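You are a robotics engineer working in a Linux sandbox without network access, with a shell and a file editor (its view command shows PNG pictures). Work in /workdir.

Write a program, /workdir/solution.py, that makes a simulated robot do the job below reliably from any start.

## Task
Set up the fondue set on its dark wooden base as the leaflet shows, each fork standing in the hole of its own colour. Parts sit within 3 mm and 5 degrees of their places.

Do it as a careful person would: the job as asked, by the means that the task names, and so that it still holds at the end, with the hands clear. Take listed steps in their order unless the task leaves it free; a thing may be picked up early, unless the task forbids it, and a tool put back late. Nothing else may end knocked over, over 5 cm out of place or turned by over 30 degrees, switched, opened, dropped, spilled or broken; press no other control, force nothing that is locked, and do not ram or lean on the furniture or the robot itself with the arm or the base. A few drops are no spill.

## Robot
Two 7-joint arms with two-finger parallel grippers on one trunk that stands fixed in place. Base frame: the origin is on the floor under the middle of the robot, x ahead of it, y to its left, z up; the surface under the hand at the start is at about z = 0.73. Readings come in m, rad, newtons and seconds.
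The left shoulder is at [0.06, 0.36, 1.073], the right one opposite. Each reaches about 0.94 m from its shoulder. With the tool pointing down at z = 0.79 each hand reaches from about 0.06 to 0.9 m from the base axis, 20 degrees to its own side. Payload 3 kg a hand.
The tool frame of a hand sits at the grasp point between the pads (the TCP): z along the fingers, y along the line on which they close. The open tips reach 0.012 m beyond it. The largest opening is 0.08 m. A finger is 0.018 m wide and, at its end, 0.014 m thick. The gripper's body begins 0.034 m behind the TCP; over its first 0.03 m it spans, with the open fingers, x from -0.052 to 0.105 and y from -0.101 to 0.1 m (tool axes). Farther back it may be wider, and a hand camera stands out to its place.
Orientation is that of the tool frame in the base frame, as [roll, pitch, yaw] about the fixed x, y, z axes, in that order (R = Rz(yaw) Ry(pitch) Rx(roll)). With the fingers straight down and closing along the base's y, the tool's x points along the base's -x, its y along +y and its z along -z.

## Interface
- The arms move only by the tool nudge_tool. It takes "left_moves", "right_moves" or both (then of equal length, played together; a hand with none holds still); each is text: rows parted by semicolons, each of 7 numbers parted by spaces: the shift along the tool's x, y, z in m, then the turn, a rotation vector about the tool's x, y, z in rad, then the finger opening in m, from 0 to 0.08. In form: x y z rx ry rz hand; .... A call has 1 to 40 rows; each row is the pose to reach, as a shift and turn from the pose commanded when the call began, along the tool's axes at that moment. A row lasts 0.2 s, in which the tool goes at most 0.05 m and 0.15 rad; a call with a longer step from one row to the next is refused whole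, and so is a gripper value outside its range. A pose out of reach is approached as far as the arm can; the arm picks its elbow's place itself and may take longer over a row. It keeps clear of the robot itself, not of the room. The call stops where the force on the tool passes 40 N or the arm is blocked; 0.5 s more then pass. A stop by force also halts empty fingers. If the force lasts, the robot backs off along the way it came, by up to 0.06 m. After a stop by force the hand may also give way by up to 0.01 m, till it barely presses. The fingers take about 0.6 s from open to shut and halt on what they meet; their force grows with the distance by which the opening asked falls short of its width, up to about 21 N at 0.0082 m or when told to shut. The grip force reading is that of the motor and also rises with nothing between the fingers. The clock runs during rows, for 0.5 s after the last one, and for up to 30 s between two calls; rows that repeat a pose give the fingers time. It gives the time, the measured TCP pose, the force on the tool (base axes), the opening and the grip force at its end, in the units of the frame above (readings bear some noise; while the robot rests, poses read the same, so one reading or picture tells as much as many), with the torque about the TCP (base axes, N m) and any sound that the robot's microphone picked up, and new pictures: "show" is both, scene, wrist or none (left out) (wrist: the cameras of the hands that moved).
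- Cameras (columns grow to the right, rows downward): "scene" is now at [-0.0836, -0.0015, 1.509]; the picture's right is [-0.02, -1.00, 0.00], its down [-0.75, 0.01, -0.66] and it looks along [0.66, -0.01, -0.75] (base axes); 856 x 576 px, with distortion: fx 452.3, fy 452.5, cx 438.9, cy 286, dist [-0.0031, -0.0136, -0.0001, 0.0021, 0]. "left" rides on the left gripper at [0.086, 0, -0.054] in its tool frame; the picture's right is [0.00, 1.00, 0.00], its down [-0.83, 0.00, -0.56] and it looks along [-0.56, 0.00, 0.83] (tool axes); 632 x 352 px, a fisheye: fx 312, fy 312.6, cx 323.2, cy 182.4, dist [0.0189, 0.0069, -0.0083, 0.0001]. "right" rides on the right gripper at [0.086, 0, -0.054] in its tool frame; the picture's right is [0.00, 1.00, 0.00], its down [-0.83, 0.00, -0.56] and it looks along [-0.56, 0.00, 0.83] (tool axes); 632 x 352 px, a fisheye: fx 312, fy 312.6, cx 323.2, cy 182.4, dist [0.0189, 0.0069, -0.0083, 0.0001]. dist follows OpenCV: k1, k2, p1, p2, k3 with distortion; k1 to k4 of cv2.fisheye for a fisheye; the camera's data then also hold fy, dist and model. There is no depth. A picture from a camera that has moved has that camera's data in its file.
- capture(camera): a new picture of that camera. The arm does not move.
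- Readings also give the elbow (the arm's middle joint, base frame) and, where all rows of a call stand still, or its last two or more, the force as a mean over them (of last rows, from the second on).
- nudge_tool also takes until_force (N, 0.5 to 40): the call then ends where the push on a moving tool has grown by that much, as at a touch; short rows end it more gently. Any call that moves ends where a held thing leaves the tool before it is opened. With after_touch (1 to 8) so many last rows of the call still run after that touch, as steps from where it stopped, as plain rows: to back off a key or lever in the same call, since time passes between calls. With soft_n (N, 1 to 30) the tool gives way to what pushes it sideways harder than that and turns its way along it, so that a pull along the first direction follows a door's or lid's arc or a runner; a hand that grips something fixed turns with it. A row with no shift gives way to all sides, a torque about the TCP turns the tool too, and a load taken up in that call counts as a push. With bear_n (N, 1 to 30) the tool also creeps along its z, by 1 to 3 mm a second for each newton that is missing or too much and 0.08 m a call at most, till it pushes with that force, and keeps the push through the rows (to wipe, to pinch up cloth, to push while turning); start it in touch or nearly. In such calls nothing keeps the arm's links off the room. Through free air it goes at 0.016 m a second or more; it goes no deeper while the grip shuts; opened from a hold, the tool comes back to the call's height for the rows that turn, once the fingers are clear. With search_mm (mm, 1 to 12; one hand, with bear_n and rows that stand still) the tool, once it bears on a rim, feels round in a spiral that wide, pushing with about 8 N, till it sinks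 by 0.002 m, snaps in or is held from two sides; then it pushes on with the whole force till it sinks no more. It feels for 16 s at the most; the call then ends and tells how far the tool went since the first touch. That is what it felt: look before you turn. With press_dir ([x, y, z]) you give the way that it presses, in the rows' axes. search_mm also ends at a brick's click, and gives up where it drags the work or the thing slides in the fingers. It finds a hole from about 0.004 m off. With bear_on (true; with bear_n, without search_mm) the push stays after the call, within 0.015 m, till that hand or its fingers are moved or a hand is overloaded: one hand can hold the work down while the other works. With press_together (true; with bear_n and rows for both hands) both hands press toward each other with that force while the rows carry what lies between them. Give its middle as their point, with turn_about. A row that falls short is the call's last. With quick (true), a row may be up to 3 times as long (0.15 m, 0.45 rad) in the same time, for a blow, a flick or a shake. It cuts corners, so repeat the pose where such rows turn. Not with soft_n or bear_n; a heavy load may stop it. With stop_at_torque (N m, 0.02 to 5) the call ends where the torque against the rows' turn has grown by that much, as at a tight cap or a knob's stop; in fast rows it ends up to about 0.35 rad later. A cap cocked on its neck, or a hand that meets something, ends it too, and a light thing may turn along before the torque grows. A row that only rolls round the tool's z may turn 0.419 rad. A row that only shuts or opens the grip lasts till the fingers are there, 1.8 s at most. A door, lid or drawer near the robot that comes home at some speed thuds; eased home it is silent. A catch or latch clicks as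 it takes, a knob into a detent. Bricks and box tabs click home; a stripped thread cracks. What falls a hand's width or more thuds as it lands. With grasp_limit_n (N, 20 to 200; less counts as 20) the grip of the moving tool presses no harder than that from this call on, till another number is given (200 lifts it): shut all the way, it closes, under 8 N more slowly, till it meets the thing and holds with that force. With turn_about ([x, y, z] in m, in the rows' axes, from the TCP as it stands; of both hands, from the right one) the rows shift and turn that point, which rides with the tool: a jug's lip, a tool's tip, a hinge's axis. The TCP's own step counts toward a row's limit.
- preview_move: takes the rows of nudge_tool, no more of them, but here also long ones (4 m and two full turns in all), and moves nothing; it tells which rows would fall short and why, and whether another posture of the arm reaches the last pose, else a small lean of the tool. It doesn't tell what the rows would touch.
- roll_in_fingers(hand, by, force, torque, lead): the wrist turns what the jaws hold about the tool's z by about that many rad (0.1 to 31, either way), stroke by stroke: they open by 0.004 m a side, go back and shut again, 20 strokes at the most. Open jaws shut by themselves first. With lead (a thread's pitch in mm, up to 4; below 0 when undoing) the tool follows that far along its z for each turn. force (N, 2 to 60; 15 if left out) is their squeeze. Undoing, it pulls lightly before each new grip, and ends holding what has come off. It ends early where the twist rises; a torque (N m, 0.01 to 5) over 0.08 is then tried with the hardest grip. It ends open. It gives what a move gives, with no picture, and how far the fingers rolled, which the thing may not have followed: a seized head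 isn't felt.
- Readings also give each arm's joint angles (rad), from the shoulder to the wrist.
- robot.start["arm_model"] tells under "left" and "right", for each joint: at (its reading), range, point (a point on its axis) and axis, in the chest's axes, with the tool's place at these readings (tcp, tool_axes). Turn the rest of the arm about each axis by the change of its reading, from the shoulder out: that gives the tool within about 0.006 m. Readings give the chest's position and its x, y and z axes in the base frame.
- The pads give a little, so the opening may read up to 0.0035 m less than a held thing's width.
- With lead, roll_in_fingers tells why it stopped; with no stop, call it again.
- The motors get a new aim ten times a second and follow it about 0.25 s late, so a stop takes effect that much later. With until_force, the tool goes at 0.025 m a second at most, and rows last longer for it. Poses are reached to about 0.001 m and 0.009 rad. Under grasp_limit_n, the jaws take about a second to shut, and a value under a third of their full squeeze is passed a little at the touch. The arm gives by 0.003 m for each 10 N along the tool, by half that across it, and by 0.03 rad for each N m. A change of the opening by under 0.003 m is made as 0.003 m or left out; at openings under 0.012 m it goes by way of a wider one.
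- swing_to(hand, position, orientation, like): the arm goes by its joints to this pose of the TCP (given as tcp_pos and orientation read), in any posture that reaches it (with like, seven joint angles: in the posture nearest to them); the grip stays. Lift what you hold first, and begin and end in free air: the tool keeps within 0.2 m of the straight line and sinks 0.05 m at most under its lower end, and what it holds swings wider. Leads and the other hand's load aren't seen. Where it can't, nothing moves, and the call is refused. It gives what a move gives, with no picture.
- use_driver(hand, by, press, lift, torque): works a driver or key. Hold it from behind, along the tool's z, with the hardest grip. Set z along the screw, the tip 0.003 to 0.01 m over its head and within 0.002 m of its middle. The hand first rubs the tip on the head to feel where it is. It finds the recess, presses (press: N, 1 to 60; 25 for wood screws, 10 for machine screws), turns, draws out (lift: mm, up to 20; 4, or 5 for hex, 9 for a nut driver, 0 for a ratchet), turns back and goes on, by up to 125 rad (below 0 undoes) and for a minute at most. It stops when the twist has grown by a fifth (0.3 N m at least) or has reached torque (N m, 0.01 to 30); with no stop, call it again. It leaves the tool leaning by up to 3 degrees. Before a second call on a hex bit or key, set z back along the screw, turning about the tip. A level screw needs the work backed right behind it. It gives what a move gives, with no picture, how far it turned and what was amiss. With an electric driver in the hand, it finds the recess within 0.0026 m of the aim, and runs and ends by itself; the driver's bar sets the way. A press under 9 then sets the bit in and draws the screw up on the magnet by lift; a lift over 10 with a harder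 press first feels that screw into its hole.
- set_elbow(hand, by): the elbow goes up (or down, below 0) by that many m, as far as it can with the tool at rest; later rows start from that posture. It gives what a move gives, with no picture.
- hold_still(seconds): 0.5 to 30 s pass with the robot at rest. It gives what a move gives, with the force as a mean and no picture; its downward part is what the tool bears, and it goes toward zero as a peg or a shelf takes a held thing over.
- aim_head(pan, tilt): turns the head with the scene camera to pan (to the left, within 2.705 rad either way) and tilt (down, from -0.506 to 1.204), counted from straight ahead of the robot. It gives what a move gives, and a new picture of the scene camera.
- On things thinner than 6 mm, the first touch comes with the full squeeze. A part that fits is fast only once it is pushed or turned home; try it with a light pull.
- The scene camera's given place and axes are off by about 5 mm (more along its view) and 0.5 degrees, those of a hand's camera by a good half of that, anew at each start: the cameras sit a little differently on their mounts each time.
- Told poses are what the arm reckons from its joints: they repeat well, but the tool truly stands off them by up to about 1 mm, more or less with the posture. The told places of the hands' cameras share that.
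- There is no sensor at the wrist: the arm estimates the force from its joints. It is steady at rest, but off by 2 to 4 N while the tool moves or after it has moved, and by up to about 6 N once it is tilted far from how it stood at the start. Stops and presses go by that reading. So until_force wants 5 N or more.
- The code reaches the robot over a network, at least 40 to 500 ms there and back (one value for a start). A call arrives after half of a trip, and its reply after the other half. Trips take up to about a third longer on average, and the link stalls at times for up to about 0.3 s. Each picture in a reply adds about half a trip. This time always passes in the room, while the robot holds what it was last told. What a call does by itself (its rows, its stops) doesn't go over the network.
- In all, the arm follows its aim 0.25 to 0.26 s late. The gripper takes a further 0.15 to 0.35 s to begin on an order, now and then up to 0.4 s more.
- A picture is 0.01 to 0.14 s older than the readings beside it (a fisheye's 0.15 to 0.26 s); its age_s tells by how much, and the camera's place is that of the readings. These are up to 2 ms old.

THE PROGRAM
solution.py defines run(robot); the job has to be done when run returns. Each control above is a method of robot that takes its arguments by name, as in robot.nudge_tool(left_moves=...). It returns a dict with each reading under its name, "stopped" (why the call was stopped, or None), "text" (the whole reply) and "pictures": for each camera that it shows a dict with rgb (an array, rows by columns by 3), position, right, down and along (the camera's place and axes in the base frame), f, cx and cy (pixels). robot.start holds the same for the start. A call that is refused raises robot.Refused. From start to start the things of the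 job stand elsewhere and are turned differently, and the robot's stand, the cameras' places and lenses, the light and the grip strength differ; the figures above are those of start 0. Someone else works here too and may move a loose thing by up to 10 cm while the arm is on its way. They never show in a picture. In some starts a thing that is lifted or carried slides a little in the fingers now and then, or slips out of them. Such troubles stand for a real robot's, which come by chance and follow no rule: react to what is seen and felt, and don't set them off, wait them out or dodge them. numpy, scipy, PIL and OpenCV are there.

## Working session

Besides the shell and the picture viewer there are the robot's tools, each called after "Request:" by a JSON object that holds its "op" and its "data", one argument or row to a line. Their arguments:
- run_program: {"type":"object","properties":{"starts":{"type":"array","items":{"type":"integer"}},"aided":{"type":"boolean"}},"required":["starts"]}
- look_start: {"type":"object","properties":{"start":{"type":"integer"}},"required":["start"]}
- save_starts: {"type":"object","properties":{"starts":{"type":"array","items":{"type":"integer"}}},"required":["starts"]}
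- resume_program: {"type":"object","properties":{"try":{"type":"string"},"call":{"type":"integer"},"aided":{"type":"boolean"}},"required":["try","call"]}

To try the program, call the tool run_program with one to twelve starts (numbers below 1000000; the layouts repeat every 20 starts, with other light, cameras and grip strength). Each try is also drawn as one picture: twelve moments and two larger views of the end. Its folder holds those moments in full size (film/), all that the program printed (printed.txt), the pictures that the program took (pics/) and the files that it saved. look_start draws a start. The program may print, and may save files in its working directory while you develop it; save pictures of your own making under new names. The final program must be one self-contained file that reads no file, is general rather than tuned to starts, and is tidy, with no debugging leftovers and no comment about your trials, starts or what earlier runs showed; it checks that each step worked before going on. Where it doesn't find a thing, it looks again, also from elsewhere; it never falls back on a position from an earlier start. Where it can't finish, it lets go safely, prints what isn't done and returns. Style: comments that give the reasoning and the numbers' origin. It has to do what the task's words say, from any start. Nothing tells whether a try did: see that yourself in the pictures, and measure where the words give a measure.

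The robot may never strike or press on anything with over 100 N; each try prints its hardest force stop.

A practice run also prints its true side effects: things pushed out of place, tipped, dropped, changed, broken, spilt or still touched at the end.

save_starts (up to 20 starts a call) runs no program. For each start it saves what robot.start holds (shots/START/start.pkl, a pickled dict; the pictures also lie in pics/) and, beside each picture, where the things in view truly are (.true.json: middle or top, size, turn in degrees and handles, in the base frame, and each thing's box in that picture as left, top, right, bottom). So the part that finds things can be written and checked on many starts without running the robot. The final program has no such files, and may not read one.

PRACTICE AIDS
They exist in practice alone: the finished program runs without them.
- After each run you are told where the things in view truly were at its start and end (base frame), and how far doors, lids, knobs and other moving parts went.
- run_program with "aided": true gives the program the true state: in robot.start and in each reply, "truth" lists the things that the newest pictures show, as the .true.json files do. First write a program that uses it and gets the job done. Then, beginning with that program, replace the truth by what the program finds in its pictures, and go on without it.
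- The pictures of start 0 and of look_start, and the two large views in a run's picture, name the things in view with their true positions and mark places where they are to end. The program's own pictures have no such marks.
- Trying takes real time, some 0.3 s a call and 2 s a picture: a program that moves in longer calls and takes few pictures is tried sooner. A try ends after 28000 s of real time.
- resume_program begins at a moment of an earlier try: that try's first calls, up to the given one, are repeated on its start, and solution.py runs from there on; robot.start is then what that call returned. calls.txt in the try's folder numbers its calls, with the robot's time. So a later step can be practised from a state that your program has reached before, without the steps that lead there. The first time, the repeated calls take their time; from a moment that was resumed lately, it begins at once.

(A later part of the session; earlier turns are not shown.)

```bash
cd /workdir && cp -r src src_ctx14 && cat src/60_job.py
```

```text
# ---------------------------------------------------------------------------------------------
# The job
# ---------------------------------------------------------------------------------------------

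PARK = np.array([0.42, 0.62, 1.12])     # beside the head camera's picture, and over everything
PARK_JOINTS = [-0.6, -0.4, 0.0, 2.3, 0.0, 1.0, 0.0]     # facing there, with no roll in the arm
HEAD_AIMS = ((0.0, 0.85), (0.45, 0.85), (-0.45, 0.85), (0.0, 0.6), (0.0, 1.1))      # pan, tilt
# Spots on and round the board, a little closer together than a hand camera sees from 0.3 m.
LOOKOUTS = grid((0.5, 0.25), (0.25, 0.25), (0, 1)).reshape(-1, 3) + (0, 0.1, 0)
ATTEMPTS = 8
LEAST_SCORE = 0.15              # a grip with less of the ample room is worth moving forks for
# How a part may hang off its last known pose, about the TCP, with y along the line on which the
# pads close and z along the part: gripped as it was seen, gripped after a mishap, or after
# sliding down and swinging.
IN_FINGERS = (0.0025, 0.001, 0.0, 0.025, 0.05, 0.03)
ASKEW = (0.005, 0.001, 0.0, 0.025, 0.08, 0.03)
SLID = (0.002, 0.001, 0.003, 0.025, 0.08, 0.03)
SLIDE_ROOM = 0.03               # about the pads' length: the most that a part can slide and stay


class Job:
    def __init__(self, robot):
        self.robot = robot
        self.arms = [Arm(robot, side) for side in ("left", "right")]
        self.table = None
        self.head_error, self.head_cast = Pose(), np.ones(3)
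        self.base_seen_by = None
        self.steps = []

    # Getting about

    def park(self, arm):
        side = -arm.mirror
        goal = Pose(PARK * (1, side, 1), tool_turn(0.6 * side))
        if np.linalg.norm(arm.pose.p - goal.p) > 0.03:
            # Until the table has been seen, all is taken as full up to the parking height.
            heights = self.table.heights() if self.table else HeightMap(PARK[2] - 0.03)
            arm.run(plan_route(arm, heights, goal))
            arm.straighten(PARK_JOINTS)

    def other(self, arm):
        return self.arms[arm is self.arms[0]]

    def travel(self, arm, goal, part=None):
        """Takes a hand, with the part that it holds, to `goal` and gives its view there."""
        self.park(self.other(arm))
        if arm.twisted and not part:
            self.park(arm)
        arm.raise_elbow()
        # The part is given room to slide down on the way.
        load = part and part.in_hand(part.skin) - (SLIDE_ROOM - AMPLE_UNDER_WAY[1]) * arm.pose.R[2]
        return arm.follow(plan_route(arm, self.table.heights(), goal, load))

    # Looking

    def head_view(self, aim=None):
        for arm in self.arms:
            self.park(arm)
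        if aim:
            self.robot.aim_head(pan=aim[0], tilt=aim[1])
            self.robot.hold_still(seconds=0.5)
        view = View(self.robot.capture(camera="scene")["pictures"]["scene"], self.head_cast)
        view.pose = view.pose @ self.head_error
        return view

    def hand_view(self, place, distance, arms=None, slant=0.6, facing=0 * Z):
        """A hand camera's view of a place in the base's frame; an upright hand's slant is 0.6."""
        heights, place = self.table.heights(), self.table.base(place)
        return self.travel(*plan_viewpoint(arms or self.arms, heights, place, distance, slant, facing))

    def survey(self):
        """Finds the base and all parts, turning the head if the base doesn't show."""
        for arm in self.arms:
            arm.calibrate()
            self.park(arm)
            arm.calibrate()
        for aim in (None, *HEAD_AIMS):
            view = self.head_view(aim)
            fit = find_base(view)
            if fit.support > 0.52 and self.take_stock(view, fit.pose):
                return
        raise Trouble("the base was not found")

    def take_stock(self, view, base):
        """Notes what the head camera shows; tells whether a close look confirms the base."""
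        self.head_cast = self.head_cast * view.balance(base(BARE_BOARD), BOARD_COLOUR)
        table = self.table = Table(base, find_leaflet(view, base))
        # The racks are fixed to the board. Each rod is looked at before it is taken.
        table.parts = [Leg(Pose(slot)) for slot in LEG_SLOTS] + [Fork(Pose(slot)) for slot in FORK_SLOTS]
        for kind in (Crown, Ring, Collar, Pot, Cup):
            table.parts.append(kind())
            table.find(view, table.parts[-1])
        table.note_clutter(view)
        close = self.hand_view(BLOCK_TOP * Z, 0.25).behind(table.screens(FIXTURES))
        fit = search([close], base_marks, Guess(base, BASE_FROM_AFAR))
        if fit.support > 0.5:
            self.head_error = view.pose.inv() @ fit.pose @ base.inv() @ view.pose
            table.base = fit.pose
        return fit.support > 0.5

    def check_board(self):
        """The board lies loose, so a collision may have dragged it, with all that is on it."""
        table, view = self.table, self.head_view()
        fit, bar = find_base(view), rate(view, base_outline, table.base).support + 0.15
        moved = np.linalg.norm(fit.pose(FORK_HOLES) - table.base(FORK_HOLES), axis=1).max()
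        if moved > 0.006 and fit.support > max(bar, 0.4):
            table.leaflet, table.base = fit.pose.inv() @ table.base @ table.leaflet, fit.pose
            table.note_clutter(view)
            self.refit_base(self.hand_view(BLOCK_TOP * Z, 0.3), BASE_FROM_AFAR)

    def refit_base(self, view, sigma=BASE_FROM_NEAR, marks=base_marks):
        """Sets the base where this view shows it. What is then measured against it in the same
        view is free of the errors of that arm and camera."""
        table = self.table
        guess = Guess(upright(table.base.p, table.base.yaw), sigma)
        fit = search([view.behind(table.screens(FIXTURES))], marks, guess)
        if fit.support > 0.5 and fit.in_view > 0.08:
            table.base, self.base_seen_by = fit.pose, view.arm

    def inspect(self, view, part, anywhere=True):
        """Measures a part in a close view, where it should be or else anywhere; tells whether
        it is there."""
        table = self.table
        if part.seat and np.linalg.norm(part.pose.p - part.seat.p) < 0.02:
            self.refit_base(view)
        fit = table.measure(view, part, part.pose)
        # A round part that was dropped can match fairly at a wrong tilt, so all others are tried.
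        sure = table.note(part, fit) and (fit.support > 0.7 or not (part.circles and part.dropped_at))
        return table.find(view, part) if anywhere and not sure else not part.lost

    def confirm(self, part):
        """Takes a close look at a part seen from afar, where one thing can pass for another. One
        picture tells a thin thing's distance poorly, so a lying rod is seen from two sides."""
        def look(arms, other_sight):
            across = unit(np.cross((base @ part.pose).axis, other_sight)) * part.lies
            return self.hand_view(part.pose(spot), 0.25, arms, facing=across)

        base, spot = self.table.base, part.barrel_middle if part.lies else part.middle
        part.lost = True                        # so the hand keeps well above it
        for _ in range(3):
            first = look(self.arms, Z)
            if not (self.inspect(first, part) and part.lies):
                break
            second = look([first.arm], base(part.pose(spot)) - first.pose.p)
            if self.table.locate(part, first, second):
                break
        return not part.lost

    def seek(self, part):
        """Looks for a lost part where it was last, from the head, and then all round there,
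        straight down so as to see into the gaps between things."""
        last = part.pose(part.middle) if part.pose else np.mean(BOARD, 0)
        spots = sorted(LOOKOUTS, key=lambda spot: np.linalg.norm(spot - last))
        looks = [partial(self.hand_view, last, 0.3), self.head_view]
        looks += [partial(self.hand_view, spot, 0.3, slant=0) for spot in (last, *spots)]
        decoys = []
        for look in looks:
            with suppress(Trouble):
                if self.table.find(look(), part, decoys):
                    decoys.append(self.table.base(part.pose(part.middle)))
                    if self.confirm(part):
                        return
        part.tries += ATTEMPTS // 2
        raise Trouble(f"the {part.name} was not found")

    def review(self, parts):
        """Measures again parts that were in their seats, in as few views as will show them."""
        while parts:
            view = self.hand_view(parts[0].pose(parts[0].middle), 0.3)
            parts = [part for part in parts if not self.inspect(view, part, anywhere=False)
                     and part is not parts[0]]

    def assign_forks(self):
        """Gives each fork the hole whose paint is nearest to its handle's hue."""
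        table, forks = self.table, self.table.of(Fork)
        view = self.hand_view(FORK_SLOTS.mean(0) + 0.06 * Z, 0.3)
        for fork in forks:
            for distance in (None, 0.2, 0.25):
                if distance:
                    view = self.hand_view(fork.pose(0.06 * Z), distance)
                fit = table.measure(view, fork, fork.pose)
                if table.note(fork, fit):
                    fork.tint = tint_of(fork.colour_in(view.behind(table.screens(fork)), fit.pose))
                    break
        view = self.hand_view(BLOCK_TOP * Z, 0.25)
        self.refit_base(view)
        paints = []
        for hole in FORK_HOLES:
            ring = ring_points(0.0095, BLOCK_TOP, 24, hole)
            colours = view.behind(table.screens()).colours(table.base(ring))
            if len(colours) < 8:
                colours = self.hand_view(hole, 0.2).colours(table.base(ring))
            paints.append(tint_of(np.median(colours, 0)))
        hues = unit([np.zeros(3) if fork.lost else fork.tint for fork in forks])
        for fork, hole in zip(forks, linear_sum_assignment(hues @ unit(paints).T, maximize=True)[1]):
            fork.seat = Pose(FORK_HOLES[hole] - fork.sink * Z)
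            if fork.lost:                       # it will be sought by the colour that is left over
                fork.tint = paints[hole]

    # Handling

    def plan_onward(self, sources, heights):
        """The transfer of a part toward its seat by one of these sets of grips. A rod may be stood
        in a rack or beside its seat on the way, for another grip to take it on."""
        table, part = self.table, sources[0].part
        stages = [table.base @ pose for pose in table.vacant(part)
                  if at_racks(pose) or abs(pose.p[0] - part.seat.p[0]) < 0.001]
        return plan_transfer(sources, self.arms, heights, table.base @ part.aim, stages)

    def plan(self, part, without=(), over=None):
        """How to take a part from where it is: as if the parts `without` were not there, or with
        the arm that is `over` it."""
        heights, poses = self.table.heights(part, *without), part.readings(self.table.base @ part.pose)
        arms, at_hand = [over] if over else self.arms, bool(over)
        plans = [self.plan_onward([Grips(arm, heights, part, pose, part.askew, at_hand=at_hand)
                                   for arm in arms for pose in poses], heights)]
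        if part.lies:
            # Its turn about its axis doesn't matter to a side grip, so two readings will do.
            meetings = {arm: held_up(arm, part) for arm in arms}
            plans.append(plan_sideways(heights, part, poses[:2], meetings, True, at_hand))
            # Where it lies too awkwardly to be handed over, it is first laid in the open.
            if max(plan.score for plan in plans) < LEAST_SCORE:
                places = {arm: self.table.open_places(arm, part) for arm in arms}
                if any(places.values()):
                    plans.append(plan_sideways(heights, part, poses[:1], places, False, at_hand, SKEWS))
        return max(plans, key=lambda plan: plan.merit)

    def stand(self, part, place):
        """Takes a part to a place other than its seat, where thrice the tolerance will do."""
        seat, tries = part.seat, part.tries
        part.seat, part.tries, part.allowed = place, 0, 3.0
        try:
            self.assemble([part])
            part.tries = tries
        finally:
            part.seat, part.allowed = seat, AIMED_MISFIT

    def make_room(self, part):
        """Where the tall forks keep the hand from a loose part, stands the nearest ones elsewhere
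        for a while. Tells whether it did."""
        table = self.table
        if isinstance(part, Rod) and not part.fallen:
            return False
        forks = sorted((fork for fork in table.of(Fork) if not fork.fallen and not fork.lost),
                       key=lambda fork: np.linalg.norm(fork.pose.p - part.pose.p))[:3]
        count = next((n for n in range(1, len(forks) + 1) if self.plan(part, forks[:n]).score > 0.3), 0)
        for fork in forks[:count]:
            # Not in its own hole, as that step comes later; and far from the part, yet near by.
            sockets = [pose for pose in table.vacant(fork) if np.linalg.norm(pose.p - part.pose.p) > 0.2
                       and all(np.linalg.norm(pose.p - own.seat.p) > 0.01 for own in (fork, part))]
            if not sockets:
                return False
            part.displaced.append((fork, Pose(fork.socket_at(fork.pose).p)))
            self.stand(fork, max(sockets, key=lambda pose: np.linalg.norm(pose.p - part.pose.p)
                                 - 0.9 * np.linalg.norm(pose.p - fork.pose.p)))
        return count > 0

    def take_apart(self, part):
        """Where the set itself keeps the hand from a dropped part, undoes the last steps till there
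        is room, and takes that part back to where it was laid out too. Tells whether it did."""
        done = [other for other in self.steps[::-1] if other is not part and other.misfit < 1]
        poses, seat, part.seat, count = [other.pose for other in done], part.seat, part.home, 0
        if part.dropped_at and self.plan(part, done).score > LEAST_SCORE:
            for n, other in enumerate(done, 1):
                if count or not self.table.is_free(other, other.home):
                    break
                other.pose = other.home
                count = n * (self.plan(part).score > LEAST_SCORE)
        part.seat = seat
        for other, pose in zip(done, poses):
            other.pose = pose
        for other in done[:count] + [part][:count]:
            self.stand(other, other.home)
        return count > 0

    @contextmanager
    def trying(self, plan):
        """Where a grip fails, the part is sought anew and other grips on it are preferred."""
        try:
            yield
        except Trouble:
            plan.part.failed_grips.append(plan.tool)
            plan.part.lost = True
            raise

    def approach(self, part):
        """Brings a hand over a part, where the close view confirms the planned grip."""
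        missed_at = None
        for _ in range(6):
< truncated lines 292-333 >
...          raise Trouble(f"the fingers closed on {arm.width * 1000:.1f} mm, not on the {part.name}")
        # Wherever the hand has come to stand, the pads bring the part to their middle.
        aside = arm.pose.R[:, 1] * (arm.pose.R[:, 1] @ (arm.pose.p - plan.tool.p))
        part.pose = part.dropped_at = None
        part.gripped = part.in_hand = arm.pose.inv() @ plan.source.shifted(aside)

    def lift(self, plan):
        """Lifts a part clear and makes sure that it hangs well."""
        arm, part = plan.arm, plan.part
        start = arm.pose.shifted(self.table.way_out(arm, part) if plan.sideways else 0)
        goal = start.shifted((part.sink + SLIDE_ROOM) * Z)
        arm.run(straight([arm.pose, start, goal], 0.008) + [goal] * 2, show=True)
        self.see_held(arm, arm.view(), part)
        if np.linalg.norm(part.in_hand.inv().p - part.gripped.inv().p) > 0.008:
            raise Trouble(f"the {part.name} has slid too far in the fingers to be carried")

    def hand_over(self, plan):
        """Holds a rod up for the other hand, which takes it by its top. Gives the transfer by
        which that hand goes on."""
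        table, rod, giver, taker = self.table, plan.part, plan.arm, self.other(plan.arm)
        self.see_held(giver, self.travel(giver, plan.target @ rod.in_hand.inv(), rod), rod)
        pose, hand = giver.pose @ rod.in_hand, [(giver.pose, HAND), (giver.pose, fingers(giver.width))]
        surface = np.concatenate([place(solid.points(FINE)) for place, solid in hand])
        for looks in range(4):
            heights = table.heights()
            plan = self.plan_onward([Grips(taker, heights, rod, reading, askew=True).avoid(surface)
                                     for reading in rod.readings(pose)], heights)
            if plan.score <= 0:
                raise Trouble(f"the other hand has no grip on the {rod.name}")
            # From straight above, the camera would see it end on.
            plan.way_in = [plan.tool.shifted(STAND_OFF * pose.axis), plan.tool]
            if looks > 1 and taker.is_near(plan.way_in[0]):
                break
            taker.set_opening(plan.opening)
            heights.add(np.concatenate([surface, pose(rod.surface)]))
            view = taker.follow(plan_route(taker, heights, plan.way_in[0]))
            fit = fit_rod(view.behind(hand), rod, pose, HELD_UP)
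            pose = fit.pose if fit.support > 0.45 else pose
        try:
            self.grasp(plan)
            giver.set_opening(rod.opening)
        finally:
            # One of the two hands has it now; the other opens and draws back along its fingers.
            empty = taker if giver.holds(rod) else giver
            empty.set_opening(rod.opening)
            empty.glide(empty.pose.shifted(-STAND_OFF * empty.pose.axis), 0.01)
        plan.source = plan.target               # there is no way back from here
        return plan

    def see_held(self, arm, view, part, doubt=0.0):
        """Notes where a held part truly hangs. The last pose stands unless another fits better by
        `doubt`; if the picture doesn't tell, every move toward a seat stops at a touch anyway."""
        if not arm.holds(part):
            raise Trouble(f"the {part.name} slipped out")
        # Each search starts from the grip itself, so that the errors of the looks don't add up.
        pose = arm.pose @ part.gripped
        across = unit(np.cross(arm.pose.R[:, 1], pose.axis))
        frame = Pose(arm.pose.p, np.column_stack([across, np.cross(pose.axis, across), pose.axis]))
        # It can slide till its top is at the finger tips. That is believed only where it fits
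        # clearly better, as the camera looks along that way.
        can_tell = part.top_shows and part.gripped.axis[2] < -0.5
        most = (part.height - part.gripped.inv().p[2] + 0.008) * can_tell
        guesses = [(Guess(spun(pose, turn), ASKEW if part.askew else IN_FINGERS, frame), 0.0)
                   for turn in part.spins]
        guesses += [(Guess(pose.shifted(-slide * Z), SLID, frame), 0.08) for slide in np.arange(0, most, 0.007)]
        bar = rate(view, part.outline, arm.pose @ part.in_hand).merit + doubt
        for guess, handicap in guesses:
            fit = search([view], part.outline, guess)
            if fit.merit - handicap > bar and part.shows(view, fit):
                part.in_hand, bar = arm.pose.inv() @ fit.pose, fit.merit - handicap

    def line_up(self, arm, part, target):
        """Lowers a held part to 4 mm over its place, steering by pictures that show both. Gives
        the tool pose that takes out the last bit of error."""
        for step in range(5):
            view = arm.view()
            # Close over a hole, its rim can pass for the part's lower end, which has an eighth of
            # a fork's outline; a slide or a swing puts twice as much of it out of place.
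            close = self.gap(arm, part, target) < part.sink + SLIDE_ROOM / 2
            self.see_held(arm, view, part, doubt=0.15 * close)
            pose = arm.pose @ part.in_hand
            self.refit_base(view.behind([(pose, part)]), marks=all_marks if at_racks(target) else base_marks)
            wanted = (self.table.base @ target).shifted((part.sink + (0.004 if step else 0.009)) * Z)
            if not part.period:
                wanted.R = swing(pose.axis, wanted.axis) @ pose.R
            # The wrist sticks and then jumps by 0.01 rad, so turns under that only add noise.
            square = np.linalg.norm(rotvec(wanted.R.T @ pose.R)) < (0.01 if step < 2 else 0.02)
            if square:
                wanted.R = pose.R
            miss = (wanted.p - pose.p) * (1, 1, 0)
            if np.linalg.norm(miss) < 0.0015:
                wanted.p -= 0.3 * miss          # small shifts come out a third too long
            goal = wanted @ part.in_hand.inv()
            if step == 4 or step > 1 and square and np.linalg.norm(miss) < 0.0006:
                return goal
            # Always arriving from above keeps the joints' play on the same side.
            rows = straight([arm.pose, goal.shifted(0.003 * Z), goal], 0.003)
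            if arm.run(rows + [goal] * 2, show=True, until_force=8):
                self.back_off(arm, part, target)
        return arm.pose

    def gap(self, arm, part, target):
        """How far a held part is over a pose in the base's frame."""
        return (arm.pose @ part.in_hand).p[2] - self.table.base(target.p)[2]

    def back_off(self, arm, part, target):
        """After a touch on the rim, which tells how much lower the part hangs than it seemed to."""
        level = self.table.base(target.p)[2] + part.sink
        part.gripped, part.in_hand = (pose.shifted((level - arm.pose(pose.p)[2]) * arm.pose.R[2])
                                      for pose in (part.gripped, part.in_hand))
        arm.glide(arm.pose.shifted(SLIDE_ROOM * Z), 0.006, show=True)

    def lower(self, arm, part, target, hover, offset):
        """Lowers a held part from this far beside `hover` till it bears; tells whether it went in.
        Once its end is 8 mm in, the hand comes over the hole, which sets a swung rod upright."""
        way = [arm.pose] + [hover.shifted(share * offset - depth * Z) for share, depth in (
            (1, 0.0015), (1, 0.012), (0, 0.016), (0, part.sink + 0.012))]
        if not arm.run(straight(way, 0.0015), until_force=6):
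            arm.glide(hover.shifted(0.01 * Z), 0.005)
            raise Trouble(f"nothing is there to bear the {part.name}")
        # From 3 mm down it is past the chamfer and only rubs, which a firmer push overcomes.
        if part.sink / 2 < self.gap(arm, part, target) < part.sink - 0.003:
            arm.glide(arm.pose.shifted(-(part.sink + 0.004) * Z), 0.0015, until_force=14)
        return self.gap(arm, part, target) < part.sink / 2

    def insert(self, arm, part, target):
        """Carries a part to a pose in the base's frame and sets it in there."""
        over = (self.table.base @ target).shifted((part.sink + SLIDE_ROOM) * Z)
        self.travel(arm, over @ part.in_hand.inv(), part)
        # What the camera can't tell well is a swing away from it, of up to 2 degrees. So a part that
        # stays on the rim is tried along the line of sight, in steps that the chamfers will bridge,
        # and then to either side. Offsets are complex: along that line, and across it.
        steps = np.arange(0.0018, 0.003 + 0.035 * part.grip_height, 0.002)
        probes = [0, *np.outer(steps, (1, -1)).flat, *(0.0018 * np.exp(1j * np.radians([60, 240, 120, 300])))]
        for tries in (1, len(probes)):
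            hover = self.line_up(arm, part, target)
            sight = unit(hover.R @ (part.in_hand.p - CAMERA_MOUNT.p) * (1, 1, 0))
            for probe in probes[:tries]:
                offset = probe.real * sight + probe.imag * np.cross(Z, sight)
                if probe:
                    raised = Pose((*arm.pose.p[:2], hover.p[2]), arm.pose.R)
                    arm.run(straight([arm.pose, raised, hover.shifted(offset)], 0.003))
                if self.lower(arm, part, target, hover, offset):
                    arm.glide(arm.pose.shifted(0.001 * Z))      # eases the push before letting go
                    # One that is held askew is set right by the next grip.
                    part.pose = spun(target, part.feel_turn(arm.width))
                    return
            self.back_off(arm, part, target)
        raise Trouble(f"the {part.name} does not go in")

    def put(self, plan, pose):
        """Takes a held part to a pose in the base's frame; a rod held from the side stays over it."""
        arm, part = plan.arm, plan.part
        if plan.sideways:
            self.travel(arm, self.table.base @ pose.shifted(0.02 * Z) @ part.in_hand.inv(), part)
        else:
            self.insert(arm, part, part.socket_at(pose) or pose)

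    def let_go(self, arm, part, places):
        """Opens, draws back and looks where the part is: at that one of these places that it was
        over, or else under the hand. What still hangs in the fingers is first lowered till it
        bears."""
        base = self.table.base
        try:
            if arm.holds(part) and part.pose is None:
                arm.glide(arm.pose.shifted((base.p[2] - arm.pose.p[2]) * Z), 0.003, until_force=6)
        finally:
            if part.pose is None:
                pose, part.askew = base.inv() @ arm.pose @ part.in_hand, True
                part.pose = next((place for place in places if np.linalg.norm((place.p - pose.p)[:2]) < 0.02),
                                 upright(pose.p * (1, 1, 0), pose.yaw))
                part.dropped_at = part.pose
            part.lost = True
            arm.set_opening(arm.opening or max(part.opening, arm.width + 0.004))
            arm.glide(arm.pose.shifted(STAND_OFF * Z), 0.01, show=True)
        self.inspect(arm.view(), part)

    def carry(self, part):
        """One try at taking a part to its seat; a part that won't go there is put back."""
        plan = self.approach(part)
        if part.misfit < part.allowed:
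            return
        base = self.table.base
        places = [base.inv() @ plan.source]
        try:
            with self.trying(plan):
                self.grasp(plan)
            self.lift(plan)
            if plan.to_hand_over:
                plan = self.hand_over(plan)
                self.lift(plan)
            places.append(base.inv() @ plan.target)
            self.put(plan, places[-1])
        except Trouble:
            if part.pose is None and plan.arm.holds(part):
                self.put(plan, base.inv() @ plan.source)
            raise
        finally:
            self.let_go(plan.arm, part, places)

    # The leaflet's steps

    def lay_out_steps(self):
        """Gives each part its seat, and lists them in the leaflet's order."""
        table = self.table
        (cup,), (crown,), (ring,), (pot,), (collar,) = map(table.of, (Cup, Crown, Ring, Pot, Collar))
        legs = table.of(Leg)
        for part, z in ((cup, 0.0097), (crown, 0.0395), (ring, 0.0894), (pot, 0.0930), (collar, 0.1645)):
            part.seat = Pose(z * Z)
        for leg, hole in zip(legs, LEG_HOLES[::-1]):
            leg.seat = Pose(hole - leg.sink * Z)
        crown.rests_on, ring.rests_on, pot.rests_on, collar.rests_on = [cup], legs, [ring], [pot]
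        self.assign_forks()
        # Block by block; in each the far hole first, as a nearer fork would hide it from the hand.
        forks = sorted(table.of(Fork), key=lambda fork: (fork.seat.p[0], -table.base(fork.seat.p * Y)[0]))
        self.steps = [cup, crown, *legs, ring, pot, collar, *forks]
        for part in self.steps:
            part.home = part.home or part.pose

    def take_care(self, part):
        """A mishap may have moved the board, what the part rests on, or one of its kind."""
        self.check_board()
        twins = [twin for twin in self.table.of(type(part)) if twin.misfit < twin.allowed]
        self.review(part.rests_on or [twin for twin in twins if twin is not part])

    def assemble(self, steps):
        """Works on the first of these parts that is not in its seat until there is none."""
        while True:
            part = next((part for part in steps if part.misfit > part.allowed), None)
            if part is None:
                return
            if part.tries >= ATTEMPTS:
                raise Trouble(f"the {part.name} did not get to its place")
            part.tries += 1
            try:
                self.carry(part)
            except Trouble as trouble:
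                print(f"{part.name}: {trouble}")
                with suppress(Trouble):
                    self.take_care(part)
            # A third of the tolerance is kept in hand, until a part has passed or had three tries.
            if part.misfit < part.allowed or part.tries >= 3:
                part.allowed = max(part.allowed, 1.0)
            while part.displaced and part.misfit < part.allowed:
                self.stand(*part.displaced.pop())

    def work(self):
        self.survey()
        loose = [part for part in self.table.parts if not isinstance(part, Rod)]
        for part in loose:
            if not part.lost:
                self.confirm(part)
        for part in loose:
            if part.lost:
                self.seek(part)
        self.lay_out_steps()
        self.assemble(self.steps)
        # A last look at what stands in the open, and at putting right what has moved since.
        self.review(self.table.of((Collar, Fork)))
        self.assemble(self.steps)


def run(robot):
    job = Job(robot)
    try:
        job.work()
    except Trouble as trouble:
        left = [part.name for part in job.steps if part.misfit > 1] or ["all parts"]
        print(f"Not done: {trouble}. Not in place: {', '.join(left)}.")
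    for arm in job.arms:
        try:
            job.park(arm)
        except Trouble as trouble:
            print(f"The {arm.side} arm did not get clear: {trouble}")
```

```bash
cd /workdir && cat dev/harness.py
```

```text
# ======================= DEV HARNESS (not part of the final program) =======================
import glob, pickle, time, traceback, json, os
np.set_printoptions(suppress=True, linewidth=220)
_NAMES={'burner cup':Cup,'burner crown':Crown,'stand leg':Leg,'pot ring':Ring,'cheese pot':Pot,'splash collar':Collar,'fondue fork':Fork}
def _mm(v,n=1): return np.round(np.asarray(v,float)*1e3,n)
def _elbow(r,side):
    a=[a for a in _J.arms if a.side==side][0]; R=Rotation.from_euler('xyz',r[side+'_orientation']).as_matrix(); d=np.array(r[side+'_elbow'])-Posture(a,np.array(r[side+'_tcp_pos']),R).elbow
    return 'e%d/%d'%(np.linalg.norm(d)*1e3,d[2]*1e3)
class _Proxy:
    def __init__(s,robot): s.r=robot; s.start=robot.start; s.Refused=robot.Refused; s.n=0; s.log=[]; s.truth=robot.start.get('truth'); s.save(('start',{},robot.start))
    def save(s,c):
        r=dict(c[2]); r['pictures']={k:dict(p,rgb=cv2.imencode('.png',np.asarray(p['rgb']))[1].tobytes()) for k,p in (r.get('pictures') or {}).items()}
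        with open('calls_%02d.pkl'%(s.n//60),'ab') as f: pickle.dump((c[0],c[1],r),f)
    def __getattr__(s,name):
        def call(**k):
            if s.n>=OPTS.get('cap',520): raise RuntimeError('CAP')
            s.n+=1; r=getattr(s.r,name)(**k); s.save((name,k,r))
            if r.get('truth'): s.truth=r['truth']
            s.last=r
            side='left' if 'left_moves' in k else 'right' if 'right_moves' in k else None
            if side:
                o={a:b for a,b in k.items() if 'moves' not in a and a!='press_dir'}
                extra=r['text'] if (r['stopped'] and 'as much as was asked' not in r['stopped']) or 'search_mm' in k or 'out of reach' in r['text'] or 'hear' in r['text'] or 'sound' in r['text'] else ''
                print('   #%d t%.0f %s rows %d %s -> p %s F %s w %.1f %s %s'%(s.n,r['clock'],side[0].upper(),k[side+'_moves'].count(';')+1,o,_mm(r[side+'_tcp_pos']),np.round(r[side+'_contact_force'],1),r[side+'_gripper_width']*1e3,('TOUCH ' if r['stopped'] else '')+_elbow(r,side),extra[:420].replace('\n',' | ')),flush=True)
            else: print('   #%d %s %s'%(s.n,name,k),flush=True)
            return r
        return call
_P=None;_J=None;_V=[]
def _kind_of(outline): return getattr(outline,'__self__',None)
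_search=search
_Q=[None];_MUTE=[False]
def _log(fit,v,k,guess,tag=''):
    name=k.name if k else 'base'; g=guess.at(np.zeros(6)); t=''
    if k and _P.truth:
        c=fit.pose(k.middle); T=[u for u in _P.truth if _NAMES.get(u['name']) is type(k)]
        if T: u=min(T,key=lambda u:np.linalg.norm(c-u['centre'])); t='| vs truth %s tilt %.1f yaw %.1f'%(_mm(c-u['centre']),u['tilt'],u['yaw'])
    if k and k.period: a,b=k.marks_found(v,fit.pose); tag+=' marks %.2f/%d'%(a/max(b,1),b)
    if k and not k.shows(v,fit): tag+=' NOSHOW'
    print('      fit[%d] %s sup %.2f view %.2f p %s d %s tilt %.1f yaw %.1f%s %s'%(len(_V),name,fit.support,fit.in_view,_mm(fit.pose.p),_mm(fit.pose.p-g.p),np.degrees(fit.pose.tilt),np.degrees(fit.pose.yaw),tag,t),flush=True)
    _V.append(0); pickle.dump(dict(call=_P.n,name=name,tint=getattr(k,'tint',None),askew=getattr(k,'askew',False),held=k is not None and k.pose is None,gR=k.gripped.R if k and k.gripped else None,support=fit.support,pose=(fit.pose.p,fit.pose.R),guess=(g.p,g.R),sigma=guess.sigma,frame=(guess.frame.p,guess.frame.R),cam=(v.pose.p,v.pose.R),lost=bool(k and k.lost),cast=v.arm.cast if v.arm else _J.head_cast,screens=[(p.p,p.R,so.tubes,so.boxes) for p,so in v.screens]),_FF); _FF.flush()
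def search(views,outline,guess):
    fit=_search(views,outline,guess); v=views[0]; k=_kind_of(outline)
    if v.fisheye and (k or outline in (base_marks,all_marks)):
        if _Q[0] is not None: _Q[0].append((fit,v,k,guess))
        else: _log(fit,v,k,guess)
    return fit
_fr=fit_round
def fit_round(view,part,pose,*a):
    old,_Q[0]=_Q[0],[]
    try: fit=_fr(view,part,pose,*a)
    finally: _Q[0]=old
    if view.fisheye and old is None: _log(fit,view,part,Guess(pose,np.ones(6)))
    return fit
_sh=Job.see_held
def _see(s,arm,view,part,**k):
    _Q[0]=q=[]; old=part.in_hand
    try: _sh(s,arm,view,part,**k)
    finally: _Q[0]=None
    pose=arm.pose@part.in_hand; b=max(q,key=lambda f:f[0].merit)[0]
    _log(rate(view,part.outline,pose),view,part,Guess(arm.pose@old,np.ones(6)),' %s tcp %s best %.2f %s'%('kept' if part.in_hand is old else 'held',_mm(part.in_hand.inv().p),b.support,_mm(b.pose.p-pose.p)))
Job.see_held=_see
_plan=Job.plan
def _show(pl,tag): print('   %s %s %s score %.2f merit %.2f lean %.0f%s grip %s target %s'%(tag,pl.part.name,pl.arm.side,pl.score,pl.merit,np.degrees(np.arccos(-pl.tool.axis[2])),' HANDOVER' if pl.to_hand_over else ' LAY o%.0f'%(pl.opening*1e3) if pl.sideways else '',_mm((pl.source.inv()@pl.tool).p,0),_mm((_J.table.base.inv()@pl.target).p,0)))
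def _pl(s,*a,**k): pl=_plan(s,*a,**k); _show(pl,'plan'); return pl
Job.plan=_pl
_grasp=Job.grasp
def _gr(s,pl): _show(pl,'GRASP'); _grasp(s,pl)
Job.grasp=_gr
_find=Table.find
def _fi(s,view,part,*a):
    _Q[0]=[]; t=time.process_time(); _MUTE[0]=True
    try: ok=_find(s,view,part,*a)
    finally: _Q[0]=None; _MUTE[0]=False
    print('   find %s %s %.0fs'%(part.name,ok,time.process_time()-t))
    if ok:
        v=view.behind(s.screens(part)); g=Guess(s.base@part.pose,np.full(6,1e-5)); _log(refine([v],part.outline,g,reaches=(1.5,)),v,part,g,' FOUND')
    return ok
Table.find=_fi
_loc=Table.locate
def _lo(s,rod,a,b):
    _Q[0]=[]
    try: ok=_loc(s,rod,a,b)
    finally: _Q[0]=None
    v=b.behind(s.screens(rod)); p=s.base@rod.pose; n=[unit(np.cross(p.axis,p(rod.barrel_middle)-w.pose.p)) for w in (a,b)]
    _log(rate(v,rod.outline,p),v,rod,Guess(p,np.ones(6)),' LOCATE %s first %.2f dihedral %.0f'%(ok,rate(a.behind(s.screens(rod)),rod.outline,p).support,np.degrees(np.arccos(abs(n[0]@n[1])))))
    return ok
Table.locate=_lo
_wo=Table.way_out
def _w0(s,*a): r=_wo(s,*a); print('   way_out',_mm(r)); return r
Table.way_out=_w0
_ff=fit_rod
def fit_rod(view,part,pose,sg):
    old,_Q[0]=_Q[0],[]
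    try: fit=_ff(view,part,pose,sg)
    finally: _Q[0]=old
    if old is None: _log(fit,view,part,Guess(pose,np.ones(6)),' loose')
    return fit
# ---- practice drops: OPTS['drop'] maps a part's name to the shares of its carries at which the fingers open
_COUNT={}
_follow=Arm.follow
_insert=Job.insert
_DROP=[None]
def _ins(s,arm,part,target):
    q=OPTS.get('drop',{}).get(part.name,[]); n=_COUNT.get(part.name,0)
    if not part.fallen and not getattr(part,'tried_drop',0):
        part.tried_drop=1
        _COUNT[part.name]=n+1
        if n<len(q) and q[n] is not None: _DROP[0]=q[n]
    _insert(s,arm,part,target)
def _fo(arm,route):
    if _DROP[0] is None or arm.opening: return _follow(arm,route)
    share,_DROP[0]=_DROP[0],None; k=max(int(share*len(route)),1); arm.run(route[:k]); w=arm.width
    arm.opening=min(w+.014,.08); arm.run(straight([arm.pose,route[min(k+1,len(route)-1)]],.012)+[route[min(k+1,len(route)-1)]]*2); arm.set_opening(0.0)
    print('PRACTICE DROP'); raise Trouble('practice drop')
Job.insert=_ins; Arm.follow=_fo
_lay=Job.lay_out_steps
def _l(s):
    _lay(s)
    if OPTS.get('only'): s.steps=[p for i,p in enumerate(s.steps) if i in OPTS['only']]
Job.lay_out_steps=_l
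def _pz(p): return None if p is None else (p.p,p.R)
def _zp(p): return None if p is None else Pose(*p)
_carry=Job.carry
def _ca(s,part):
    T=s.table; ix=T.parts.index
    pickle.dump(dict(base=_pz(T.base),leaflet=_pz(T.leaflet),clutter=T.clutter,head=_pz(s.head_error),casts=[s.head_cast]+[a.cast for a in s.arms],arms=[(_pz(a.mount_error),a.opening) for a in s.arms],steps=[ix(p) for p in s.steps],
        parts=[dict(kind=type(p).__name__,pose=_pz(p.pose),seat=_pz(p.seat),home=_pz(p.home),drop=_pz(p.dropped_at),tint=getattr(p,'tint',None),allowed=p.allowed,lost=p.lost,fallen=p.fallen,askew=p.askew,rests=[ix(q) for q in p.rests_on]) for p in T.parts]),open('state_%03d.pkl'%_P.n,'wb'))
    _carry(s,part)
Job.carry=_ca
def _restore(s,path):
    d=pickle.load(open(path,'rb')); T=s.table=Table(_zp(d['base']),Pose()); T.leaflet=_zp(d['leaflet']); T.clutter=d['clutter']; s.head_error=_zp(d['head'])
    s.head_cast,s.arms[0].cast,s.arms[1].cast=d.get('casts',np.ones((3,3)))
    for a,(m,o) in zip(s.arms,d['arms']): a.mount_error=_zp(m); a.opening=o
    T.parts=[globals()[q['kind']](_zp(q['pose'])) for q in d['parts']]
    for p,q in zip(T.parts,d['parts']): p.seat=_zp(q['seat']); p.home=_zp(q.get('home') or pickle.load(open(sorted(glob.glob(os.path.dirname(path)+'/state_*'))[0],'rb'))['parts'][T.parts.index(p)]['pose']); p.dropped_at=_zp(q.get('drop',q['pose'] if q['lost'] else None)); p.tint=q['tint']; p.allowed=q['allowed']; p.lost=q['lost']; p.fallen=q['fallen']; p.askew=q.get('askew',False); p.rests_on=[T.parts[i] for i in q['rests']]
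    s.steps=[T.parts[i] for i in d['steps']]
if OPTS.get('state'):
    def _w(s):
        _restore(s,OPTS['state'])
        if not OPTS.get('goon'): return s.assemble(s.steps[:OPTS.get('upto',14)])
        for p in s.steps[:OPTS.get('upto',14)]:
            try: s.assemble([p])
            except Trouble as t:
                print('GAVE UP',t)
                if not OPTS.get('goon'): return
    Job.work=_w
elif OPTS.get('goon'):
    _asm=Job.assemble
    def _a(s,steps):
        if steps is not s.steps: return _asm(s,steps)
        for p in steps:
            try: _asm(s,[p])
            except Trouble as t: print('GAVE UP',t)
    Job.assemble=_a
elif OPTS.get('only'):
    def _w(s):
        s.survey(); s.lay_out_steps(); s.assemble(s.steps)
    Job.work=_w
def _trace(name):
    f=getattr(Job,name)
    def g(s,*a,**k):
        print('%s %s'%(name.upper(),' '.join(x.name for x in a if isinstance(x,Part))),flush=True); r=f(s,*a,**k)
        if name in('carry',):
            p=[x for x in a if isinstance(x,Part)][0]
            if p.pose is not None and p.seat is not None: o=p.seat.inv()@p.pose; print('   => %s off %s tilt %.1f yaw %.1f misfit %s'%(p.name,_mm(o(p.middle)-p.middle),np.degrees(o.tilt),np.degrees(o.yaw),round(p.misfit,2)))
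        return r
    setattr(Job,name,g)
for _n in('survey','seek','assign_forks','hand_over','insert','carry','review','stand','take_apart','confirm','check_board'):
    if hasattr(Job,_n): _trace(_n)
_init=Job.__init__
def _i(s,r):
    global _J; _J=s; _init(s,r)
Job.__init__=_i
_cal=Arm.calibrate
def _c(s): _cal(s); print('   calib',s.side,np.round(s.cast,2),'%.2f'%s.mount_support,_mm(s.mount_error.p),np.round(rotvec(s.mount_error.R),4))
Arm.calibrate=_c
_T=[]
def _ti(s,*a): Exception.__init__(s,*a); _T.append('#%d %s'%(_P.n,'SLIP' if 'left the tool' in str(a[0])[:90] else str(a[0])[:48]))
Trouble.__init__=_ti
_run=run
def run(robot):
    global _P,_FF
    import sys; out=sys.stdout; sys.stdout=open('log.txt','w')
    _P=_Proxy(robot); _FF=open('fits.pkl','wb'); t=time.time(); tb=''
    try: _run(_P)
    except Exception: tb=traceback.format_exc(); print(tb)
    print('END calls %d real %.0f s cpu %.0f s'%(_P.n,time.time()-t,time.process_time()))
    sys.stdout.close(); sys.stdout=out
    print(tb[-700:],'TROUBLES',', '.join(_T),'misfits',' '.join('%s%.1f'%(p.name[:2],p.misfit) for p in _J.steps),[l for l in open('log.txt') if l.startswith('Not done')])
```

```bash
cd /workdir && sed -n 288,336p src/60_job.py; cat > dev/opts.py <<'E'

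OPTS=dict(state='/workdir/runs/027_start244/state_216.pkl',cap=700)
E
dev/build.sh; ls runs/027_start244 | head -50; cat dev/brief.sh
```

```text
    def approach(self, part):
        """Brings a hand over a part, where the close view confirms the planned grip."""
        missed_at = None
        for _ in range(6):
            if part.lies and not part.located and not part.lost:
                self.confirm(part)
            if part.lost:
                self.seek(part)
            plan = self.plan(part)
            if plan.score < LEAST_SCORE and self.make_room(part):
                continue
            if plan.score <= 0:
                part.lost = not self.take_apart(part)
                raise Trouble(f"no grip on the {part.name} had room and reach")
            arm = plan.arm
            if isinstance(part, Collar) and arm is not self.base_seen_by:
                # In the hand it will hide the base, so this arm measures that beforehand.
                self.refit_base(self.hand_view(0.1 * Z, 0.3, [arm]))
            arm.set_opening(plan.opening)
            with self.trying(plan):
                view = self.travel(arm, plan.way_in[0])
            # Found again just where this view had missed it, it has not moved: the view is at fault.
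            if missed_at and np.linalg.norm(missed_at(part.middle) - part.pose(part.middle)) < 0.003:
                return plan
            seen = self.inspect(view, part, anywhere=not part.fallen)
            missed_at = None if seen else part.pose
            # Each look shifts things a little, so a grip at hand need not be the very best.
            if seen and (part.located or not part.lies):
                nearby = self.plan(part, over=arm)
                if nearby.score > 0.8 * min(plan.score, 0.4):
                    return nearby
        raise Trouble(f"the {part.name} is not where it seemed to be")

    def grasp(self, plan):
        """Goes into the planned grip and shuts the fingers. A side grip has little of the pads
        on the rod, so it feels for the surface under it."""
        arm, part = plan.arm, plan.part
        way = [arm.pose, *plan.way_in, plan.tool.shifted(-0.004 * plan.sideways * Z)]
        arm.set_opening(plan.opening)
        if arm.run(straight(way, 0.004), until_force=8):
            if np.linalg.norm(arm.pose.p - plan.tool.p) > 0.006 * plan.sideways:
                raise Trouble(f"the fingers met something on the way to the {part.name}")
            arm.glide(arm.pose.shifted(0.001 * Z))
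        arm.set_opening(0.0)
        if not arm.holds(part):
            raise Trouble(f"the fingers closed on {arm.width * 1000:.1f} mm, not on the {part.name}")
        # Wherever the hand has come to stand, the pads bring the part to their middle.
        aside = arm.pose.R[:, 1] * (arm.pose.R[:, 1] @ (arm.pose.p - plan.tool.p))
        part.pose = part.dropped_at = None
2652 solution.py
calls.txt
calls_00.pkl
calls_01.pkl
calls_02.pkl
calls_03.pkl
calls_04.pkl
film
film.png
fits.pkl
log.txt
pics
printed.txt
solution.py
state_015.pkl
state_030.pkl
state_043.pkl
state_067.pkl
state_080.pkl
state_094.pkl
state_105.pkl
state_127.pkl
state_139.pkl
state_150.pkl
state_162.pkl
state_174.pkl
state_185.pkl
state_195.pkl
state_206.pkl
state_216.pkl
state_221.pkl
state_226.pkl
state_231.pkl
state_237.pkl
state_242.pkl
state_247.pkl
#!/bin/bash
# brief.sh RUN FROM TO: decisions only
awk -v a=$2 -v b=$3 '/^   #[0-9]+/{n=substr($1,2)+0} n>=a && n<=b {if ($0 ~ /^   #/) {if ($0 ~ /TOUCH|reach/) print} else print "#" n, $0}' /workdir/runs/$1/log.txt | grep -v "fit.* base sup\|REVIEW\|^#[0-9]* *$" | sed "s/'until_force': /uf/; s/'show': 'wrist'/pic/; s/  */ /g; s/ d \[[^]]*\]//; s/ best .* marks/ marks/; s/ merit [-0-9.]*//; s/ clock:.*//; s/vs truth//; s/fork //" | cut -c1-${4:-150}
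```

Request:
{"op": "resume_program", "data": {
  "try": "027_start244",
  "call": 216,
  "aided": true
}}

```text
start 244: the program ran to its end; ended at 1318 s after 156 calls; force stops 0; side effects: none; picture: runs/028_start244/film.png
truly, at the start (base frame, m): burner cup middle [0.713, 0.04, 0.757], turned -103.0 degrees; burner crown middle [0.809, -0.124, 0.747], turned 44.0 degrees; stand leg middle [0.735, 0.1, 0.786], turned -90.0 degrees; stand leg middle [0.735, 0.145, 0.786], turned -90.0 degrees; stand leg middle [0.735, 0.19, 0.786], turned -90.0 degrees; pot ring middle [0.555, 0.38, 0.751], turned -90.0 degrees; cheese pot middle [0.484, -0.259, 0.779], turned -173.0 degrees; splash collar middle [0.713, 0.3, 0.751], turned -90.0 degrees; fondue fork middle [0.725, -0.303, 0.836], turned -90.0 degrees; fondue fork middle [0.725, -0.177, 0.836], turned -90.0 degrees; fondue fork middle [0.725, -0.345, 0.836], turned -90.0 degrees; fondue fork middle [0.725, -0.135, 0.836], turned -90.0 degrees; fondue fork middle [0.725, -0.261, 0.836], turned -90.0 degrees; fondue fork middle [0.725, -0.219, 0.836], turned -90.0 degrees; fondue base middle [0.573, 0.05, 0.761], turned -90.0 degrees; fondue parts board middle [0.635, 0.05, 0.749], turned -90.0 degrees
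truly, at the end (base frame, m): burner cup middle [0.573, 0.049, 0.767], turned 92.0 degrees; stand leg middle [0.543, -0.001, 0.794], turned -112.0 degrees; stand leg middle [0.544, 0.101, 0.794], turned -1.0 degrees; pot ring middle [0.573, 0.05, 0.833], turned 150.0 degrees; cheese pot middle [0.574, 0.049, 0.871], turned -90.0 degrees; splash collar middle [0.574, 0.049, 0.915], turned -98.0 degrees; fondue fork middle [0.725, -0.303, 0.836], turned -90.0 degrees; fondue fork middle [0.725, -0.177, 0.836], turned -90.0 degrees; fondue fork middle [0.638, -0.25, 0.745], turned 0.0 degrees; fondue fork middle [0.725, -0.135, 0.836], turned -90.0 degrees; fondue fork middle [0.725, -0.261, 0.836], turned -90.0 degrees; fondue fork middle [0.725, -0.219, 0.836], turned -90.0 degrees; serviette middle [0.39, -0.723, 0.747], its own corners [[0.393, -0.654, 0.733], [0.321, -0.71, 0.731], [0.37, -0.859, 0.731], [0.47, -0.72, 0.731]], 34% lying open
 TROUBLES #119 the fork did not get to its place, #127 SLIP, #155 the fork did not get to its place misfits cu0.3 cr0.2 le0.2 le0.1 le0.2 ri0.3 po0.3 co0.2 fo145.9 fo128.4 fo173.5 fo58.3 fo79.4 fo70.0 ['Not done: the fork did not get to its place. Not in place: fork, fork, fork, fork, fork, fork.\n']
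```

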